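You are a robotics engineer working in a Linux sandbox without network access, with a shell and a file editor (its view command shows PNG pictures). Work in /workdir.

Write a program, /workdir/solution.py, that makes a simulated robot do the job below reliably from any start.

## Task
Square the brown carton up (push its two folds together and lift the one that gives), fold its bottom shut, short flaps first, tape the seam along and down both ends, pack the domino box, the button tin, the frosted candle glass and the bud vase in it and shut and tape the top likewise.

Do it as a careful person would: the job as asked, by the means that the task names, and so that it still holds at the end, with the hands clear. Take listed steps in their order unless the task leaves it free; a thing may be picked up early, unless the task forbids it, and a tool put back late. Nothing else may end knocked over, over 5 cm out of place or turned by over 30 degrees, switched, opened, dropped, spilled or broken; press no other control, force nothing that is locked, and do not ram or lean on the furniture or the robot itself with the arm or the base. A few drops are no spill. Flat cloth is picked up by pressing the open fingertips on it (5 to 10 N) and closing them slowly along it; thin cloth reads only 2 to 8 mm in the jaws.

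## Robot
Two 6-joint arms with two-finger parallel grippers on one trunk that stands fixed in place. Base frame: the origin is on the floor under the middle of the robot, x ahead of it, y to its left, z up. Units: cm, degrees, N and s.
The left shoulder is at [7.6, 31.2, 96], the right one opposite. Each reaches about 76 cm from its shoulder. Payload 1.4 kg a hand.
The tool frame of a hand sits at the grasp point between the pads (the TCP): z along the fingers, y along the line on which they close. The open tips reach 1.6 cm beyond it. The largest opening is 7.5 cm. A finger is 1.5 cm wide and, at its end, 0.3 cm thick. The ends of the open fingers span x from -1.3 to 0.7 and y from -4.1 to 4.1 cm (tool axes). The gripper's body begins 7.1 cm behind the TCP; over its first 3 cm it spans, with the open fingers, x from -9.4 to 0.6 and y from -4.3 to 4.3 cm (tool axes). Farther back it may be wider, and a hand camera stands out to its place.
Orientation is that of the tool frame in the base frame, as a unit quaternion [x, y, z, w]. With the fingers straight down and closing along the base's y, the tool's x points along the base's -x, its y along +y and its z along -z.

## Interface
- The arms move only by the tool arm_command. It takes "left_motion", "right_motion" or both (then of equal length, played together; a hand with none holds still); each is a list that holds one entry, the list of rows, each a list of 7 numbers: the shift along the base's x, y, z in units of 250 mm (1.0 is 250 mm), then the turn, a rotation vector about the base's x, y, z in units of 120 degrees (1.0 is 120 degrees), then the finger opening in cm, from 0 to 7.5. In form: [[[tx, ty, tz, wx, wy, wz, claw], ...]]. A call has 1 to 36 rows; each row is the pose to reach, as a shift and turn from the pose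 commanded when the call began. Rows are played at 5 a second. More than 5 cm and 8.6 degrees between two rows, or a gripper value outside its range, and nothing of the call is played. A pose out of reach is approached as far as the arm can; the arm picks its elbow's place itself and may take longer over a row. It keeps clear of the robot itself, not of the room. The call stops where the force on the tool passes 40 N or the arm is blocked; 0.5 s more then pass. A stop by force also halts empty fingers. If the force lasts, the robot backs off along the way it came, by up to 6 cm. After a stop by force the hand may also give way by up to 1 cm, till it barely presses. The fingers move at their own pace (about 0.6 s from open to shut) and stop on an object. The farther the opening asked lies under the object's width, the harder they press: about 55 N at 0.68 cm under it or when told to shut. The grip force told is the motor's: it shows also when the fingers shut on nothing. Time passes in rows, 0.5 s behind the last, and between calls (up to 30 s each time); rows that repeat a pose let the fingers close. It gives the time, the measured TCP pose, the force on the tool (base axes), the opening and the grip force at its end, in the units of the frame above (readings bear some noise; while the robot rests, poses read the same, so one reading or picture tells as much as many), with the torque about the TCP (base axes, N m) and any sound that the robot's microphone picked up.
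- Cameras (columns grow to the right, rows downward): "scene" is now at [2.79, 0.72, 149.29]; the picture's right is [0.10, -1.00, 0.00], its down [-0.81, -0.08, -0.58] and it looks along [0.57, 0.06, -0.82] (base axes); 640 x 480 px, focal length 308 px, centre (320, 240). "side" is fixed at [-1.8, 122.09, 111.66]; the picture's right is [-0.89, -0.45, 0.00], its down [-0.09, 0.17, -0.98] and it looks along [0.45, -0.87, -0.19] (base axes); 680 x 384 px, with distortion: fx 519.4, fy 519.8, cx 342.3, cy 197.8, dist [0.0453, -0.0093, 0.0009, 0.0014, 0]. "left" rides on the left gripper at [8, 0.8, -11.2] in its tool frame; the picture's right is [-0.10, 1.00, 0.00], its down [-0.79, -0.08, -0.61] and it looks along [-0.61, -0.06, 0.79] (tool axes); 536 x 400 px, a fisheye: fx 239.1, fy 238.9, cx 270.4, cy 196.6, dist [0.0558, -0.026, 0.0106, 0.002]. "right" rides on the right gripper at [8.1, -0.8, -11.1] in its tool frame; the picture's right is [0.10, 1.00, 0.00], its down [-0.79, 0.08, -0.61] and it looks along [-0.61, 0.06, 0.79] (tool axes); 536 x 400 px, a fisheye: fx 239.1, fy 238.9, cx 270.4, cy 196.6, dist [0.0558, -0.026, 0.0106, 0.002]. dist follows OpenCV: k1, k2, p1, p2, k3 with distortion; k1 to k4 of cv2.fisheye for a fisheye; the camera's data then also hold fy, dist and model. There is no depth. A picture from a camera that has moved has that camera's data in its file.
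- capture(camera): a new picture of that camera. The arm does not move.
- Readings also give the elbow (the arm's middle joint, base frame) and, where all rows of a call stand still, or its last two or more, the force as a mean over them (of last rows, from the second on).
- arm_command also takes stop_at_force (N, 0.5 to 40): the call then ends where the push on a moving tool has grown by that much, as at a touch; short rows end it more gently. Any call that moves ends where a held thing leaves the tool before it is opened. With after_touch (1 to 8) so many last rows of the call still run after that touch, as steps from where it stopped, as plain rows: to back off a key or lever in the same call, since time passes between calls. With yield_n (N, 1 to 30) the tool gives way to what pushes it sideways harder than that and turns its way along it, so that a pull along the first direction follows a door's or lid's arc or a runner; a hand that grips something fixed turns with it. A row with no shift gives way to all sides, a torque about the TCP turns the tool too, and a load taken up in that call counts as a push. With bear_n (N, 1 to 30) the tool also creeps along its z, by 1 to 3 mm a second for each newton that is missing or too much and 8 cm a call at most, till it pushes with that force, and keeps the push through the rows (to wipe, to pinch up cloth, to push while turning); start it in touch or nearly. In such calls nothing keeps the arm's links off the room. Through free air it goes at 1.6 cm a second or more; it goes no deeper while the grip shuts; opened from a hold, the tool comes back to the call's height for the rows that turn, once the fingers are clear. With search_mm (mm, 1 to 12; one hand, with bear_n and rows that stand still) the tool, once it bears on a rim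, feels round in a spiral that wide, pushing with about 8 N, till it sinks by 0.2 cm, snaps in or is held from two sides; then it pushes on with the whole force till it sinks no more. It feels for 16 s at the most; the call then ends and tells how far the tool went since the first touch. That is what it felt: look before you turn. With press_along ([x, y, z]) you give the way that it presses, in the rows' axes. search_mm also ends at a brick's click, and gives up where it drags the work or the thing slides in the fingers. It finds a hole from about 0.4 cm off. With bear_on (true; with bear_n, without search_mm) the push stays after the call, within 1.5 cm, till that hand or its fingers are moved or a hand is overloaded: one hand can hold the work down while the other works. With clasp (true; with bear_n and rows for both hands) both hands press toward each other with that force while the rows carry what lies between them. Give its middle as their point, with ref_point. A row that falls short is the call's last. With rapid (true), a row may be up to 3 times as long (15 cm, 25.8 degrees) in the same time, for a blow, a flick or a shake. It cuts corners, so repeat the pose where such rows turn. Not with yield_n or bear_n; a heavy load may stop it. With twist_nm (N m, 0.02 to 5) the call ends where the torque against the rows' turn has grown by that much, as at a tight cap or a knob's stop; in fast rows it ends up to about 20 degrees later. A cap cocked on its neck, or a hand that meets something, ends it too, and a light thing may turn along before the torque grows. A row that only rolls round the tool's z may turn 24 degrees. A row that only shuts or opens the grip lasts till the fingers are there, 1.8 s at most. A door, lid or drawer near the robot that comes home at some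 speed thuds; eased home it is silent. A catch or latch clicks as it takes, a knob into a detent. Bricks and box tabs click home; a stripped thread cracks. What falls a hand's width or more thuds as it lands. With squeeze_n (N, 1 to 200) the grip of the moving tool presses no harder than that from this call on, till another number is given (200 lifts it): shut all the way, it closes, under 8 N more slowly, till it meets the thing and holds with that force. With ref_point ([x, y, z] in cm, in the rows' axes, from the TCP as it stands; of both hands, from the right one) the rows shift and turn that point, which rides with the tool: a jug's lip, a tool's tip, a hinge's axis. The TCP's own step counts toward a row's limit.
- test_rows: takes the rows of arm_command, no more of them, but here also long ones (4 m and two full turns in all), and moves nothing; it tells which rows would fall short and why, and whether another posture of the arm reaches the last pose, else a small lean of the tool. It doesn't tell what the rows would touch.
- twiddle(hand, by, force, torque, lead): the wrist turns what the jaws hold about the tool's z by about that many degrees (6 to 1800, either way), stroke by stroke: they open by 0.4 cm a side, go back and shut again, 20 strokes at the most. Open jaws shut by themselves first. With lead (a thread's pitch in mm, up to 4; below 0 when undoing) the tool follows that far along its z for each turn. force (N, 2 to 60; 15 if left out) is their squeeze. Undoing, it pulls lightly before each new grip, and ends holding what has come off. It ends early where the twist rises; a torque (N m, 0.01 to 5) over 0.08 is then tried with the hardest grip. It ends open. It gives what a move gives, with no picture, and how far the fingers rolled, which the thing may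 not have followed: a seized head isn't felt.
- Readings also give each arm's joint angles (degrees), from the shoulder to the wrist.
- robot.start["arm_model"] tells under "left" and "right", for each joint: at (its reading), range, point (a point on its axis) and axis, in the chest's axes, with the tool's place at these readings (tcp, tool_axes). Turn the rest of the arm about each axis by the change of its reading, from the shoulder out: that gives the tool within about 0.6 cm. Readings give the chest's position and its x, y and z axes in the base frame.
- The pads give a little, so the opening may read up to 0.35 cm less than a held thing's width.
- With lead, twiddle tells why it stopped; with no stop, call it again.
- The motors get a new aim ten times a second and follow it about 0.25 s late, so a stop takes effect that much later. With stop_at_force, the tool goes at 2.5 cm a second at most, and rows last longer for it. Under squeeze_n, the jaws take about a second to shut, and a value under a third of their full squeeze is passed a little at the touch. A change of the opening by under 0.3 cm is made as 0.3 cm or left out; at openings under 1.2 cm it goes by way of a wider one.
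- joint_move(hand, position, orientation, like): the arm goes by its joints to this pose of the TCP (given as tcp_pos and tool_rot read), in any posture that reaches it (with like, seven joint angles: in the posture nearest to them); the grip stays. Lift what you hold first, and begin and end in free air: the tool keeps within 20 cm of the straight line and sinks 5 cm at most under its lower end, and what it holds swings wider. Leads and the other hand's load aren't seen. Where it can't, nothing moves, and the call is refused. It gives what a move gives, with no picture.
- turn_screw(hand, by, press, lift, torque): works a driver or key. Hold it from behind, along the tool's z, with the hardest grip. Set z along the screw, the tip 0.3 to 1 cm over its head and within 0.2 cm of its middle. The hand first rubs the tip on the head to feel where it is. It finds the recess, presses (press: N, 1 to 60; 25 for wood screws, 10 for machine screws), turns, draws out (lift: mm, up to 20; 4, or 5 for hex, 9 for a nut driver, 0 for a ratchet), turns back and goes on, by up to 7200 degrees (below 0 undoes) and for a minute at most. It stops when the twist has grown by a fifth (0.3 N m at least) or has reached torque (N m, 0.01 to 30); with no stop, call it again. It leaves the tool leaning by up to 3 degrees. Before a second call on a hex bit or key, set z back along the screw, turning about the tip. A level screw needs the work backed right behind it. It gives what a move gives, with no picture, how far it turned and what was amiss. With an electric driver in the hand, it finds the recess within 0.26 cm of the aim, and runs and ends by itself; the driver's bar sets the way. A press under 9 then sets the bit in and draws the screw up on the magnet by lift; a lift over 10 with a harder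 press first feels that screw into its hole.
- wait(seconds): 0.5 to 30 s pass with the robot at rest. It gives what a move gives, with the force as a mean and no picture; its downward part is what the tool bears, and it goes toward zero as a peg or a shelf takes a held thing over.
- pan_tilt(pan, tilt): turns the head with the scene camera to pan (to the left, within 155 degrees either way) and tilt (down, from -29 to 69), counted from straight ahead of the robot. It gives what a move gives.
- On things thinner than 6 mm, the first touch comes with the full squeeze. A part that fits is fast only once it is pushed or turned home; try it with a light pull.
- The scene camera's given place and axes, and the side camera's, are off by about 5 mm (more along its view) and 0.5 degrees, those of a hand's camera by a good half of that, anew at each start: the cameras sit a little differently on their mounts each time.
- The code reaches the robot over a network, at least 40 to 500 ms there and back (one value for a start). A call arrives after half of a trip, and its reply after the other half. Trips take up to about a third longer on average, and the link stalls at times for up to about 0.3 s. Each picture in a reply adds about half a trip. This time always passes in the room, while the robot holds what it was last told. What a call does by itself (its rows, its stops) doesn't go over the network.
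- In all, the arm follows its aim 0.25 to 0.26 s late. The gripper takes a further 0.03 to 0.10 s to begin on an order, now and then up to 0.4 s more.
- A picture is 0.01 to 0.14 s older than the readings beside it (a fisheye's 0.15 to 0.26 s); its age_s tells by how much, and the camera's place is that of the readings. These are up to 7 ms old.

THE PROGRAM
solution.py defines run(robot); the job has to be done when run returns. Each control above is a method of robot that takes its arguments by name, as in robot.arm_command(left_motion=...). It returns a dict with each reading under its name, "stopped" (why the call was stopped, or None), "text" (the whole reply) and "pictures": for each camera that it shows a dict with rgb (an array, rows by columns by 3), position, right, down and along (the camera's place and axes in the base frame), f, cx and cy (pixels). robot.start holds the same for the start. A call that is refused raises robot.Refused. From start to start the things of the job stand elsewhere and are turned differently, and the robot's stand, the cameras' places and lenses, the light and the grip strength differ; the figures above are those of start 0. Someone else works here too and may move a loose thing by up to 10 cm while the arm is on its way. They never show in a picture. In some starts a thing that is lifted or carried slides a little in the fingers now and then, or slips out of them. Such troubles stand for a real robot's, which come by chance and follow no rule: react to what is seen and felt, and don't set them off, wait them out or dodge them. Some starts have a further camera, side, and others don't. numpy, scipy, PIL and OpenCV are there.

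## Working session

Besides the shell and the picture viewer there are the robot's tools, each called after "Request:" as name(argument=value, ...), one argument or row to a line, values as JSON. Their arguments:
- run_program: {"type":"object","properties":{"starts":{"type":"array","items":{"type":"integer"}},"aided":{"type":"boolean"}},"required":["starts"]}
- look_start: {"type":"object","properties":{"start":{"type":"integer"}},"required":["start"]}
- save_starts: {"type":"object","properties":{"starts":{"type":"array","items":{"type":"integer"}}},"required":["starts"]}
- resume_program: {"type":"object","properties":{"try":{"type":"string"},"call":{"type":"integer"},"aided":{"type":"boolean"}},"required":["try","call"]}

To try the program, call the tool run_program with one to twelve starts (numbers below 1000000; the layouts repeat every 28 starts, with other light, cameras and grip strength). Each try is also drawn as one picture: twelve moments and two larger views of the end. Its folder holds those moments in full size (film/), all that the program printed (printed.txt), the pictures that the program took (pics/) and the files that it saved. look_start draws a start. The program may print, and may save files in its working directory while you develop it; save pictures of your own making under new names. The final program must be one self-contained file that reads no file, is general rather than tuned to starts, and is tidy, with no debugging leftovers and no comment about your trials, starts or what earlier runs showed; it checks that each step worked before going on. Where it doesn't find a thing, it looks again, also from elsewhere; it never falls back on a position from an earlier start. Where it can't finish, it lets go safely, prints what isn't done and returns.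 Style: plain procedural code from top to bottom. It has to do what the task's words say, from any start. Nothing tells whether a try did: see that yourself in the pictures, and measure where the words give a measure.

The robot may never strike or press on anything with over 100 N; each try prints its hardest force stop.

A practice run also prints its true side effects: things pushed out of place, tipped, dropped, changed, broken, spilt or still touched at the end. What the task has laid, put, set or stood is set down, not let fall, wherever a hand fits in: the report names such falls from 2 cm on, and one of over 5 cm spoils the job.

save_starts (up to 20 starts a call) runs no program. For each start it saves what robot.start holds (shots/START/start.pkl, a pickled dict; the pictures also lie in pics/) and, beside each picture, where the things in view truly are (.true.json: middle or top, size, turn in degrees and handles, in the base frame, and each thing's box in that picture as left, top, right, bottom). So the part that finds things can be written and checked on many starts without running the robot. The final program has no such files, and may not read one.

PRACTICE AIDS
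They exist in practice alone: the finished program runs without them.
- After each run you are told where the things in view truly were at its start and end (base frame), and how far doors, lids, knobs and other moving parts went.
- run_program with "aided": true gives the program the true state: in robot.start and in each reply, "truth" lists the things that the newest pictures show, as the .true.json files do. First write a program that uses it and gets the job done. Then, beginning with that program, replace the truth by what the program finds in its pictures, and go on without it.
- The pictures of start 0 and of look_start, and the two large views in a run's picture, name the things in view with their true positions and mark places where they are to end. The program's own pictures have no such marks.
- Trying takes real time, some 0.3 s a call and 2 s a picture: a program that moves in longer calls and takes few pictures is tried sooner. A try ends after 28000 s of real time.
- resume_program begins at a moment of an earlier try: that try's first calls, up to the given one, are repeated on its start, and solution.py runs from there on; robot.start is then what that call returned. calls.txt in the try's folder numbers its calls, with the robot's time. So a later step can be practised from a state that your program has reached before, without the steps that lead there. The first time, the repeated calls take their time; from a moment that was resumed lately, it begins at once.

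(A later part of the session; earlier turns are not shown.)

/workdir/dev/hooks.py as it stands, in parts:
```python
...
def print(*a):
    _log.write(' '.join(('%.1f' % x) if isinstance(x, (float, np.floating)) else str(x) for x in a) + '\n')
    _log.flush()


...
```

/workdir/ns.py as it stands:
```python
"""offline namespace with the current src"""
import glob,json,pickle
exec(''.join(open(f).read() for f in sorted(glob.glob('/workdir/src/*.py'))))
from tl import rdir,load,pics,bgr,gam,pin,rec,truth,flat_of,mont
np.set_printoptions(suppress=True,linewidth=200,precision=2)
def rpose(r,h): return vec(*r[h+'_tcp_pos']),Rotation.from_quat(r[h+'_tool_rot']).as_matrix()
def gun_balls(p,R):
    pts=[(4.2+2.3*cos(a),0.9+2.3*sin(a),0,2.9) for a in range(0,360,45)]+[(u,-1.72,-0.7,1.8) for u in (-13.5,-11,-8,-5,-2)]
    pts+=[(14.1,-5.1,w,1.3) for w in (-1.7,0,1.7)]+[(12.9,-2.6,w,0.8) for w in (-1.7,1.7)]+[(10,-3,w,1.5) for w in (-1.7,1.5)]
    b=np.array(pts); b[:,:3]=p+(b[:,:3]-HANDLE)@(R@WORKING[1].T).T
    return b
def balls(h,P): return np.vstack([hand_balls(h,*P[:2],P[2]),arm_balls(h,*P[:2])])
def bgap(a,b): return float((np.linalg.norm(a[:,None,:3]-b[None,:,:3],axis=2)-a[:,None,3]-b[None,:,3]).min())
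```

View /workdir/runs/125_start21/film.png

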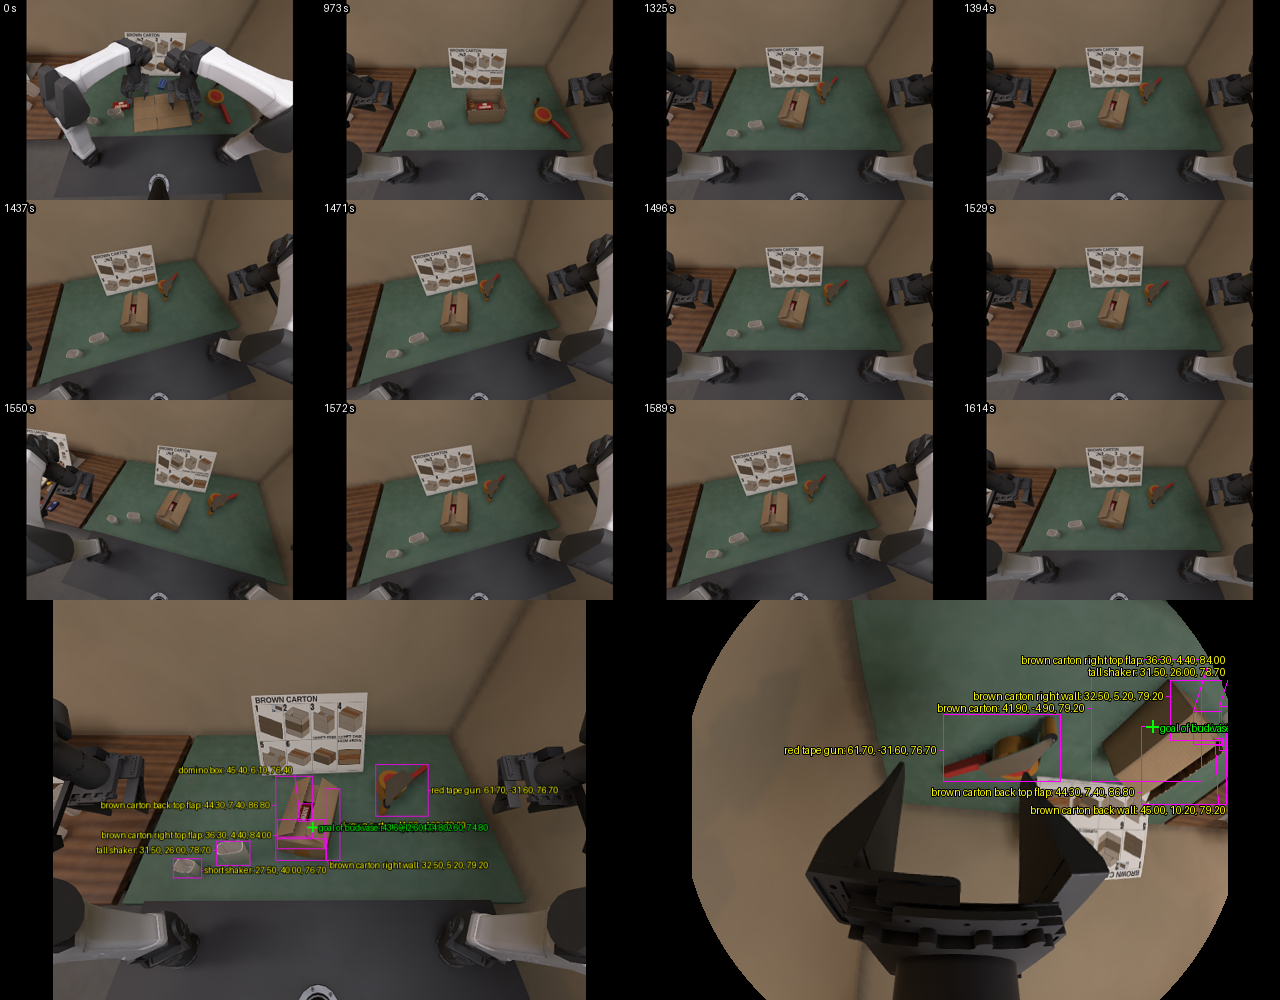

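```bash
cd /workdir && grep -v '^#' runs/125_start43/log.txt | awk '/MARK 10 /{f=1} /MARK 11 /{f=0} f' | cut -c1-200 | head -120
```

```text
MARK 10 open_carton  109 t=193
    see 7849/0.99 (1) [43.4 -7.7 74.3] turn -1.1 shear -88.7 flaps [0.0, 0.0, 0.0, 0.0] ERR [-0.3 -0.1 -0.3] 0.4 max 0.5
     wall 2.0 bot - 0 - - [43.6 -7.7 74.7] 88.9
    see 7849/0.99 (1) [43.4 -7.7 74.3] turn -1.1 shear -88.7 flaps [0.0, 0.0, 0.0, 0.0] ERR [-0.3 -0.1 -0.3] 0.4 max 0.5
     wall 2.0 bot - 0 - - [43.6 -7.7 74.7] 88.9
     wall 26.3 bot 0 0 0 - [43.7 -5.4 77.7] -89.6
     wall 89.9 bot 0 0 0 - [43.3  1.1 82.2] -26.6
     wall 45.2 bot 0 0 0 - [43.8 -4.2 79.7] -89.5
MARK 10 open_carton  120 t=224
    see 8688/0.99 7276/0.37 (2) [43.4 -5.2 78.4] turn -0.2 shear -56.1 flaps [0.0, 0.0, 0.0, 0.0] ERR [-0.4  0.   0.1] -0.3 max 0.6
     wall 32.3 bot - 0 - -0 [43.8 -5.2 78.4] -89.5
     wall 32.5 bot 0 -0 0 -0 [44.6 -5.1 78.4] -88.2
     wall 28.8 bot 1 -0 0 -0 [47.3 -5.8 78. ] -83.9
     wall 28.8 bot 1 -0 0 -0 [47.3 -5.8 78. ] -83.9
IN open_carton:1644
Trouble: a flap was missed
MARK 10 open_carton  127 t=244
    see 6964/0.53 8116/1.00 (2) [47.  -5.7 78. ] turn 5.4 shear -59.9 flaps [0.0, 0.0, 0.0, 0.0] ERR [-0.3  0.   0.1] -0.3 max 0.4
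     wall 28.8 bot - -0 - -0 [47.3 -5.8 78. ] -83.9
     wall 32.4 bot 1 -0 0 -0 [49.6 -5.1 78.4] -80.0
     wall 30.0 bot 1 -0 0 -0 [50.9 -5.1 78.2] -77.5
     wall 30.0 bot 1 -0 0 -0 [50.9 -5.1 78.2] -77.5
IN open_carton:1644
Trouble: a flap was missed
MARK 10 open_carton  134 t=266
    see 6601/0.54 7659/0.99 (2) [50.7 -5.1 78. ] turn 12.6 shear -59.9 flaps [0.0, 0.0, 0.0, 0.0] ERR [-0.2  0.  -0.1] 0.7 max 0.4
    see 7656/0.99 (1) [50.7 -5.  78.1] turn 12.6 shear -58.8 flaps [0.0, 0.0, 0.0, 0.0] ERR [-0.2  0.1  0. ] 0.5 max 0.4
MARK 10 open_carton  147 t=290
    see 7730/0.98 7743/0.98 (2) [44.1 -7.6 75. ] turn -0.2 shear -83.5 flaps [0.0, 0.0, 0.0, 0.0] ERR [-0.5  0.2  0.3] -0.1 max 0.8
     wall 3.4 bot - -0 - - [44.6 -7.9 74.8] -90.0
    see 7791/0.98 (1) [44.1 -7.7 75. ] turn -0.6 shear -83.5 flaps [0.0, 0.0, 0.0, 0.0] ERR [-0.5  0.2  0.3] -0.5 max 0.9
     wall 3.4 bot - -0 - - [44.6 -7.9 74.8] -90.0
     wall 30.6 bot 0 -0 0 - [44.5 -5.1 78.2] -88.7
     wall 90.2 bot 0 -0 0 - [44.2  1.1 82.2] -26.6
     wall 44.8 bot 0 -0 0 - [44.5 -4.2 79.7] -88.4
MARK 10 open_carton  159 t=318
    see 8535/0.99 7371/0.04 (2) [44.2 -5.  78.6] turn 2.1 shear -55.0 flaps [0.0, 0.0, 0.0, 0.0] ERR [-0.4 -0.   0.1] 0.4 max 0.5
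     wall 33.5 bot - -0 - -0 [44.6 -5.1 78.5] -88.2
     wall 33.7 bot 0 -1 0 -0 [46.3 -4.8 78.6] -85.4
     wall 29.3 bot 0 -0 0 -0 [47.5 -5.9 78.1] -83.9
     wall 29.3 bot 0 -0 0 -0 [47.5 -5.9 78.1] -83.9
IN open_carton:1644
Trouble: a flap was missed
MARK 10 open_carton  166 t=338
    see 6972/0.55 8082/1.00 (2) [47.3 -5.9 78. ] turn 5.8 shear -60.2 flaps [0.0, 0.0, 0.0, 0.0] ERR [-0.2 -0.1 -0. ] 0.2 max 0.3
     wall 29.3 bot - -0 - -0 [47.5 -5.9 78.1] -83.9
     wall 33.3 bot 0 -1 0 -0 [49.6 -5.3 78.5] -79.9
     wall 29.6 bot 1 -1 0 -0 [51.5 -6.2 78.1] -76.2
     wall 29.6 bot 1 -1 0 -0 [51.5 -6.2 78.1] -76.2
IN open_carton:1644
Trouble: a flap was missed
MARK 10 open_carton  173 t=360
    see 6523/0.56 7585/0.99 (2) [51.4 -6.1 78. ] turn 13.5 shear -60.2 flaps [0.0, 0.0, 0.0, 0.0] ERR [-0.1  0.1 -0.1] 0.1 max 0.3
    see 7590/1.00 (1) [51.3 -6.1 78. ] turn 13.9 shear -59.9 flaps [0.0, 0.0, 0.0, 0.0] ERR [-0.2  0.  -0.1] 0.4 max 0.4
MARK 10 open_carton  186 t=384
    see 7822/0.98 7837/0.99 (2) [43.8 -7.8 75. ] turn -1.9 shear -83.5 flaps [0.0, 0.0, 0.0, 0.0] ERR [-0.4  0.2  0.2] -0.1 max 0.7
     wall 4.1 bot - -1 - - [44.2 -8.  74.9] 88.5
    see 7883/0.99 (1) [43.9 -7.8 75. ] turn -1.9 shear -83.5 flaps [0.0, 0.0, 0.0, 0.0] ERR [-0.4  0.1  0.2] -0.1 max 0.6
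     wall 4.1 bot - -1 - - [44.2 -8.  74.9] 88.5
     wall 32.0 bot 0 -1 0 - [44.2 -5.1 78.3] 89.6
     wall 89.6 bot 0 -1 0 - [44.1  1.1 82.3] -26.6
     wall 44.9 bot 0 -1 0 - [44.3 -4.3 79.7] -90.0
MARK 10 open_carton  197 t=411
    see 8578/1.00 7412/0.04 (2) [43.9 -5.1 78.6] turn -0.4 shear -54.6 flaps [0.0, 0.0, 0.0, 0.0] ERR [-0.5  0.2  0.2] -0.4 max 0.7
     wall 33.5 bot - -1 - -0 [44.3 -5.2 78.5] -90.0
     wall 33.6 bot 0 -1 0 -0 [46.  -5.1 78.6] -87.3
     wall 30.9 bot 0 -1 0 -0 [47.5 -5.2 78.2] -85.1
     wall 30.9 bot 0 -1 0 -0 [47.5 -5.2 78.2] -85.1
IN open_carton:1644
Trouble: a flap was missed
MARK 10 open_carton  204 t=431
    see 6942/0.52 8088/0.99 (2) [47.1 -5.1 78.4] turn 4.1 shear -56.9 flaps [0.0, 0.0, 0.0, 0.0] ERR [-0.5  0.1  0.2] -0.5 max 0.7
     wall 30.9 bot - -1 - -0 [47.5 -5.2 78.2] -85.1
     wall 33.6 bot 0 -1 0 -0 [50.  -4.7 78.6] -80.8
     wall 33.5 bot 0 -1 0 -0 [50.1 -4.7 78.5] -80.8
     wall 33.5 bot 0 -1 0 -0 [50.1 -4.7 78.5] -80.8
IN open_carton:1644
Trouble: a flap was missed
MARK 10 open_carton  211 t=452
    see 6571/0.51 7755/0.99 (2) [49.7 -4.5 78.5] turn 8.8 shear -55.4 flaps [0.0, 0.0, 0.0, 0.0] ERR [-0.4  0.2  0. ] -0.0 max 0.4
     wall 33.6 bot 0 -1 0 -0 [51.9 -4.2 78.6] -78.0
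     wall 41.9 bot 0 -1 0 -0 [53.3 -4.5 84.1] -54.9
     wall 42.0 bot 0 -1 0 -0 [53.3 -4.5 84. ] -54.9
     wall 34.3 bot 0 3 0 -0 [43.1 -3.9 87.2] -50.6
     wall 36.2 bot 0 4 0 -2 [43.1 -4.2 86.8] -46.9
     wall 36.2 bot 0 1 0 -2 [42.9 -4.2 86.7] -46.9
IN open_carton:1653 bend_walls:998 go:995
Trouble: stopped in row 5 (right hand): the held thing left the tool; the commanded pose is now the measured one
MARK 10 open_carton  223 t=488
    see 7456/0.98 6866/0.67 6099/0.53 (3) [40.4 -3.4 86.6] turn 2.4 shear -52.4 flaps [3.0, -1.0, 0.0, 5.0] ERR [-0.1 -0.  -0. ] 0.8 max 0.4
     wall 38.5 bot -1 2 0 -1
     wall 39.0 bot -1 6 0 -3 [41.  -3.6 86.8] -44.7
     wall 39.9 bot -1 2 0 -2 [41.9 -3.6 86.7] -46.1
     wall 44.6 bot -3 -0 0 -1 [42.9 -1.8 86.7] -41.5
     wall 46.6 bot -4 -1 0 -1 [42.6 -1.6 86.7] -39.4
     wall 124.8 bot -0 3 0 -1 [42.2 -1.4 86.7] 37.5
     wall 80.1 bot -2 1 0 -1 [42.2 -1.2 86.8] -6.8
     wall 74.7 bot -2 1 0 -1 [42.1 -0.8 86.8] -11.3
MARK bent 236 t=519
     wall 88.6 bot -2 -1 -1 -1 [42.4 -3.  86.7] 2.6
     wall 88.1 bot -2 -1 14 -1 [42.4 -3.1 86.7] 1.9
     wall 88.2 bot -2 -1 24 -1 [42.5 -3.2 86.7] 1.9
     wall 87.9 bot -2 -1 33 -1 [42.5 -3.4 86.7] 1.9
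     wall 87.8 bot -2 -1 41 -1 [42.5 -3.4 86.7] 1.9
     wall 77.6 bot -2 -1 18 -1 [42.4 -2.2 86.6] -8.2
     wall 87.3 bot -2 0 25 -1 [42.6 -3.4 86.7] 1.1
    push 23.8 2.5 5.8 0.0
     wall 89.3 bot -2 0 34 -1 [42.6 -3.6 86.7] 3.0
    push 35.2 2.6 5.7 0.0
     wall 89.6 bot -2 0 42 -1 [42.6 -3.6 86.6] 3.4
    push 44.4 3.0 5.7 0.0
     wall 89.6 bot -2 0 49 -1 [42.6 -3.6 86.6] 3.4
    push 53.1 3.4 5.7 0.0
     wall 89.6 bot -2 0 59 -1 [42.6 -3.6 86.6] 3.4
    push 61.5 3.8 5.7 0.0
     wall 89.6 bot -2 0 72 -1 [42.6 -3.6 86.6] 3.4
    push 72.9 3.9 5.6 0.0
     wall 84.0 bot -2 0 38 -1 [42.6 -2.9 86.7] -2.2
     wall 86.9 bot -2 1 125 -1 [42.8 -3.  86.7] 0.0
     wall 87.0 bot -2 1 66 -1 [42.9 -3.  86.7] 0.4
```

```bash
cd /workdir && grep -v '^#' runs/125_start47/log.txt | awk '/MARK 10 /{f=1} /MARK 11 /{f=0} f' | cut -c1-200 | head -60
```

```text
MARK 10 open_carton  50 t=66
    see 7122/0.96 (1) [ 48.4 -16.4  74.3] turn -1.9 shear -88.7 flaps [0.0, 0.0, 0.0, 0.0] ERR [ 0.4  0.7 -0.3] 0.2 max 1.1
     wall 2.0 bot - 0 - -0 [ 48.1 -17.3  74.7] 87.7
    see 7117/0.96 (1) [ 48.5 -16.5  74.3] turn -1.9 shear -88.7 flaps [0.0, 0.0, 0.0, 0.0] ERR [ 0.4  0.7 -0.3] 0.2 max 1.0
     wall 2.0 bot - 0 - -0 [ 48.1 -17.3  74.7] 87.7
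     wall 24.0 bot 0 - 0 -0 [ 48.4 -14.4  77.5] 88.7
     wall 87.0 bot 0 - 0 -0 [48.5 -8.3 82. ] -90.0
     wall 43.0 bot 0 - 0 -0 [ 48.6 -13.2  79.5] -90.0
MARK 10 open_carton  61 t=94
    see 7712/0.90 6784/0.09 (2) [ 48.8 -13.7  78.2] turn -0.4 shear -58.4 flaps [0.0, 0.0, 0.0, 0.0] ERR [0.2 0.5 0.2] -0.0 max 0.7
     wall 29.9 bot - 0 - -0 [ 48.5 -14.2  78.1] 89.6
     wall 25.3 bot 0 -4 0 -0 [ 49.7 -14.2  77.7] -89.2
     wall 14.8 bot 0 -5 0 -0 [ 50.5 -14.1  83.6] -80.6
     wall 14.6 bot 0 -6 0 -0 [ 50.5 -14.1  83.6] -80.2
     wall 34.8 bot 0 -2 0 -0 [39.8 -6.3 89.2] -53.3
     wall 34.8 bot 0 2 0 -0 [40.8 -6.4 87.4] -53.9
     wall 34.8 bot 0 1 0 -0 [40.8 -6.4 87.4] -53.6
     wall 46.3 bot -5 -4 0 -0 [41.1 -3.8 87.4] -41.3
     wall 47.5 bot -10 -5 0 -0 [41.1 -3.8 87.4] -39.9
     wall 123.6 bot -2 -4 0 -0 [41.8 -3.8 87. ] 34.6
     wall 78.4 bot -5 -5 0 -0 [41.4 -3.7 87.2] -9.3
     wall 72.3 bot -1 -5 0 -0 [41.5 -3.  87.2] -15.2
MARK bent 76 t=129
     wall 87.3 bot -1 -4 -2 -0 [41.5 -5.  87.7] -0.7
     wall 89.4 bot -1 -4 12 -0 [41.7 -5.4 87.5] 1.5
     wall 90.9 bot -1 -4 21 -0 [41.8 -5.6 87.5] 3.0
     wall 91.8 bot -1 -5 30 -0 [41.8 -5.8 87.4] 4.1
     wall 92.4 bot -1 -6 38 -0 [41.8 -5.8 87.3] 4.5
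     wall 76.5 bot -1 -4 16 -0 [41.8 -3.8 87.5] -11.0
     wall 85.9 bot -1 -1 19 -0 [41.9 -5.  87.6] -2.3
    push 25.5 2.3 5.9 0.0
     wall 93.2 bot -1 -1 23 -0 [41.9 -6.  87.6] 5.3
    push 38.8 2.1 5.5 0.0
     wall 95.3 bot -1 -1 29 -0 [42.  -6.2 87.6] 7.2
    push 46.9 2.6 5.5 0.0
     wall 96.4 bot -1 -1 32 -0 [42.1 -6.4 87.5] 8.3
    push 51.5 3.6 5.5 0.0
     wall 97.0 bot -1 -2 34 -0 [42.2 -6.6 87.4] 9.0
    push 55.3 4.7 5.6 0.0
     wall 97.2 bot -1 -2 36 -0 [42.5 -6.9 87.2] 9.0
    push 60.1 5.6 5.8 0.0
     wall 97.8 bot -1 -5 45 -0 [42.  -6.9 87.2] 8.7
    push 67.6 6.2 5.9 0.0
     wall 97.8 bot -1 -5 45 -0 [42.7 -7.1 86.9] 9.4
    push 70.5 7.4 5.8 0.0
     wall 97.9 bot -1 -7 52 -0 [42.2 -7.  86.8] 8.6
    push 74.5 8.4 5.8 0.0
     wall 80.9 bot -2 -1 26 -0 [42.  -4.8 87.7] -8.3
     wall 105.7 bot -1 -7 24 -0 [43.2 -8.3 86.6] 16.7
     wall 80.2 bot -2 -2 24 -0 [42.5 -5.  87.4] -9.4
MARK 10 open_carton  102 t=178
    see 7184/0.95 7454/0.98 7186/0.88 (4) [42.9 -4.7 86.6] turn 2.2 shear -11.0 flaps [3.0, 1.0, 13.0, 3.0] ERR [ 0.4  0.3 -0. ] 1.4 max 1.1
     wall 80.1 bot -2 -2 24 -0
     wall 79.9 bot -2 4 24 -0 [43.5 -3.7 86.7] -20.9
IN open_carton:1641
Trouble: a flap was missed
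MARK 10 open_carton  108 t=194
    see 7084/0.97 (1) [43.9 -3.4 86.6] turn -10.7 shear -9.5 flaps [4.0, -1.0, 28.0, 13.0] ERR [ 0.3  0.3 -0.1] 1.0 max 1.2
     wall 79.9 bot -2 1 24 -0
     wall 79.9 bot -2 2 24 -0 [44.4 -2.9 86.7] -30.6
```

View /workdir/runs/125_start47/film.png

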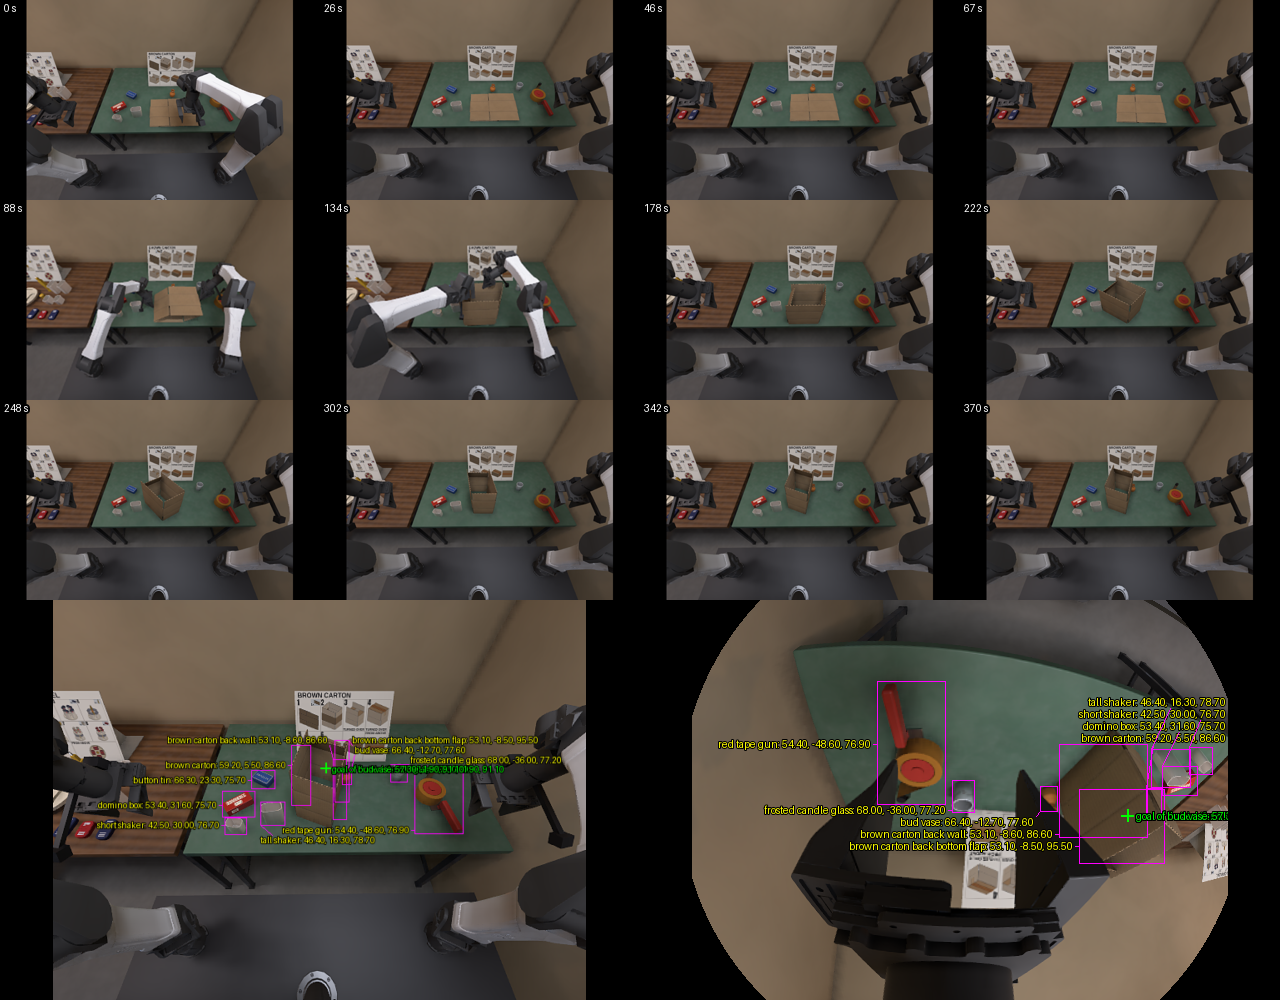

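```bash
cd /workdir; ls *.py dev
```

```text
build.py
cross.py
dry.py
dryjob.py
e1.py
e2.py
e3.py
e4.py
e_tmp.py
ed.py
ev.py
fitset.py
flap.py
hv.py
lay.py
mont.py
ns.py
packed.py
q.py
roll.py
rv.py
seeall.py
slide.py
solution.py
stages.py
t.py
t1.py
t10.py
t11.py
t12.py
t13.py
t14.py
t15.py
t16.py
t17.py
t18.py
t19.py
t1b.py
t1c.py
t2.py
t20.py
t21.py
t22.py
t23.py
t24.py
t25.py
t26.py
t27.py
t3.py
t4.py
t5.py
t6.py
t7.py
t8.py
t9.py
tl.py
vw.py
zv.py

dev:
cam.py
coll.py
e1.py
e10.py
e11.py
e12.py
e13.py
e14.py
e15.py
e16.py
e2.py
e3.py
e4.py
e5.py
e6.py
e7.py
e8.py
e9.py
ends.py
ff.py
gun0.py
hooks.py
hooks_old.py
kin.py
main.py
map1.py
map2.py
map3.py
mot.py
q1.py
q2.py
sq.py
st1.py
st2.py
st3.py
st4.py
x1.py
```

```bash
cd /workdir && cat ev.py | head -80; grep -h '^calibrate' runs/12[015]_*/log.txt | cut -c1-150; python - <<'EOF'
import json,glob
f=sorted(glob.glob('/workdir/runs/125_start47/pics/*'))
print(f[:12]); 
for g in f:
    if g.endswith('.json') and 'right' in g: print(g, open(g).read()[:1500]); break
EOF
```

```text
import ns,re; from ns import *
def caps(run,cam='scene'):
    d=rdir(run)
    nums=[int(m.group(1)) for m in re.finditer(r'#(\d+) capture '+cam,open(d+'/log.txt').read())]
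    fs=[f for f in pics(run,cam) if '/000_' not in f][-len(nums):] if nums else []
    R={}
    for e in rec(run): R.setdefault(e['n'],e)
    return [(n,f,R[n]) for n,f in zip(nums,fs)]
def draw(raw,p,best,size=300):
    P=carton_panels(best)[0]; q=project(p,P.reshape(-1,3)); c=(q.min(0)+q.max(0))/2; h=max(np.ptp(q,axis=0))/2+14; k=size/2/h
    a=cv2.warpAffine(gam(bgr(raw['rgb']),0.75),np.column_stack([np.eye(2),h-c])*k,(size,size),flags=cv2.INTER_CUBIC)
    m=P.mean(1); v=dict(p,tints=a,f=p['f']*k,cx=(p['cx']-c[0]+h)*k,cy=(p['cy']-c[1]+h)*k)
    lab=paint(v,P[np.argsort(m[:,2]-np.linalg.norm(m-p['position'],axis=1))])
    a[:-1,:-1][(lab[1:,:-1]!=lab[:-1,:-1])|(lab[:-1,1:]!=lab[:-1,:-1])]=(255,0,0)
    return a
def restore(e):
    for k,v in e['state'].items():
        if k in('PACKED','OFFSET','GUESSES'): getattr(ns,k)[:]=v
        elif hasattr(ns,k): getattr(ns,k).clear(); getattr(ns,k).update(v)
    for c in [CARTON]+GUESSES:
        if c: c['stance']=next(s for s in (LYING,STANDING,ON_END) if np.allclose(s,c['stance']))
calibrate (array([-0.1,  0.2]), np.float64(0.9456500065890924)) (array([0. , 0.4]), np.float64(0.8518694502537026))
calibrate (array([ 1.1, -0.8]), np.float64(0.8451625007105964)) (array([ 0.8, -1. ]), np.float64(0.9324204521377308))
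calibrate (array([0.5, 1.1]), np.float64(0.9519777416688278)) (array([-0.4,  1.4]), np.float64(0.9007960424346515))
calibrate (array([1.5, 0.9]), np.float64(0.893041979331227)) (array([1.3, 0.3]), np.float64(0.9145598649023325))
calibrate (array([0., 0.]), np.float64(0.9039911415371192)) (array([-0.3,  0.4]), np.float64(0.8856671235660063))
calibrate (array([-0.2,  0.9]), np.float64(0.9392024094496316)) (array([-0.1,  0.7]), np.float64(0.931952158610026))
calibrate (array([0.3, 0.3]), np.float64(0.9420836874841129)) (array([-0.1,  0.1]), np.float64(0.9117554584307925))
calibrate (array([0.1, 0. ]), np.float64(0.9197567611222095)) (array([ 0.4, -0.9]), np.float64(0.8156132067664195))
calibrate (array([-0.1,  0.1]), np.float64(0.9293591708320215)) (array([0. , 0.4]), np.float64(0.8736295563983603))
calibrate (array([ 0.6, -0.3]), np.float64(0.8312842692803899)) (array([0.2, 0.7]), np.float64(0.8015121656793326))
calibrate (array([-0.4, -0.4]), np.float64(0.8698209473867866)) (array([-0.1, -0.6]), np.float64(0.9081864450074945))
calibrate (array([ 0.2, -0.3]), np.float64(0.9163140810304097)) (array([-0.9, -1. ]), np.float64(0.9330372079369544))
calibrate (array([0.3, 0.4]), np.float64(0.9402726866805626)) (array([-0.1,  0.1]), np.float64(0.9162249742503761))
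calibrate (array([-0.2,  0.3]), np.float64(0.9267140675832082)) (array([-0.5, -0.2]), np.float64(0.8675974356329954))
calibrate (array([ 0.4, -0.4]), np.float64(0.9302517861454699)) (array([ 0.4, -0.5]), np.float64(0.881600692687247))
calibrate (array([0.4, 0.9]), np.float64(0.9308636767049846)) (array([0.3, 0.2]), np.float64(0.9356293823580333))
calibrate (array([-0.1,  1.5]), np.float64(0.8972004749735848)) (array([0.1, 0.9]), np.float64(0.870358368844697))
calibrate (array([ 0.7, -1.1]), np.float64(0.8428422271228228)) (array([ 0.4, -0.5]), np.float64(0.8653822705132926))
calibrate (array([0.2, 1.2]), np.float64(0.9134965548205302)) (array([-0.1,  0. ]), np.float64(0.9366721560174338))
calibrate (array([0.6, 0.8]), np.float64(0.9030192224913105)) (array([-0.1,  0.5]), np.float64(0.9218807429140454))
calibrate (array([ 0.6, -0.4]), np.float64(0.8329625463050911)) (array([-0.2,  0.8]), np.float64(0.9284357232062742))
calibrate (array([0.5, 0.8]), np.float64(0.9289772155541602)) (array([ 0.6, -0.1]), np.float64(0.8560966572817571))
calibrate (array([-0.2, -0.1]), np.float64(0.9295840971116005)) (array([-1.1,  1.2]), np.float64(0.9199978110632663))
calibrate (array([-0.2, -0.4]), np.float64(0.8848298885627183)) (array([-0.1, -0.6]), np.float64(0.8917058351375556))
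calibrate (array([0.6, 1.1]), np.float64(0.8600131554090289)) (array([0.2, 0.1]), np.float64(0.9233034795040836))
calibrate (array([0.1, 0. ]), np.float64(0.9290841291790549)) (array([-0.6, -0.8]), np.float64(0.9213270669223328))
calibrate (array([-0.1,  0.4]), np.float64(0.9187435101859177)) (array([-0. ,  0.1]), np.float64(0.8591190830218095))
calibrate (array([ 0.5, -0.9]), np.float64(0.8519012884484344)) (array([-0.5, -1. ]), np.float64(0.881921691049169))
calibrate (array([ 0.6, -0.1]), np.float64(0.9132093346637228)) (array([0.6, 0.1]), np.float64(0.8713074751123536))
calibrate (array([-0.4,  0.7]), np.float64(0.8699504854189953)) (array([-0.4,  0.8]), np.float64(0.9250474371990302))
calibrate (array([-0.1,  1.5]), np.float64(0.9034612397098786)) (array([-0.1,  1.1]), np.float64(0.9055689129915346))
calibrate (array([0.2, 1.2]), np.float64(0.8991255784797472)) (array([ 0. , -0.1]), np.float64(0.9316090794968249))
['/workdir/runs/125_start47/pics/000_left.json', '/workdir/runs/125_start47/pics/000_left.png', '/workdir/runs/125_start47/pics/000_right.json', '/workdir/runs/125_start47/pics/000_right.png', '/workdir/runs/125_start47/pics/000_scene.json', '/workdir/runs/125_start47/pics/000_scene.png', '/workdir/runs/125_start47/pics/000_side.json', '/workdir/runs/125_start47/pics/000_side.png', '/workdir/runs/125_start47/pics/003_scene.json', '/workdir/runs/125_start47/pics/003_scene.png', '/workdir/runs/125_start47/pics/006_scene.json', '/workdir/runs/125_start47/pics/006_scene.png']
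/workdir/runs/125_start47/pics/000_right.json {"position": [21.45, -16.52, 108.61], "right": [-0.1044, 0.9945, 0.0078], "down": [0.7895, 0.0781, 0.6088], "along": [0.6048, 0.0697, -0.7933], "f": 239.1, "cx": 270.4, "cy": 196.6, "fy": 238.9, "dist": [0.0558, -0.026, 0.0106, 0.002], "model": "fisheye", "age_s": 0.228}
```

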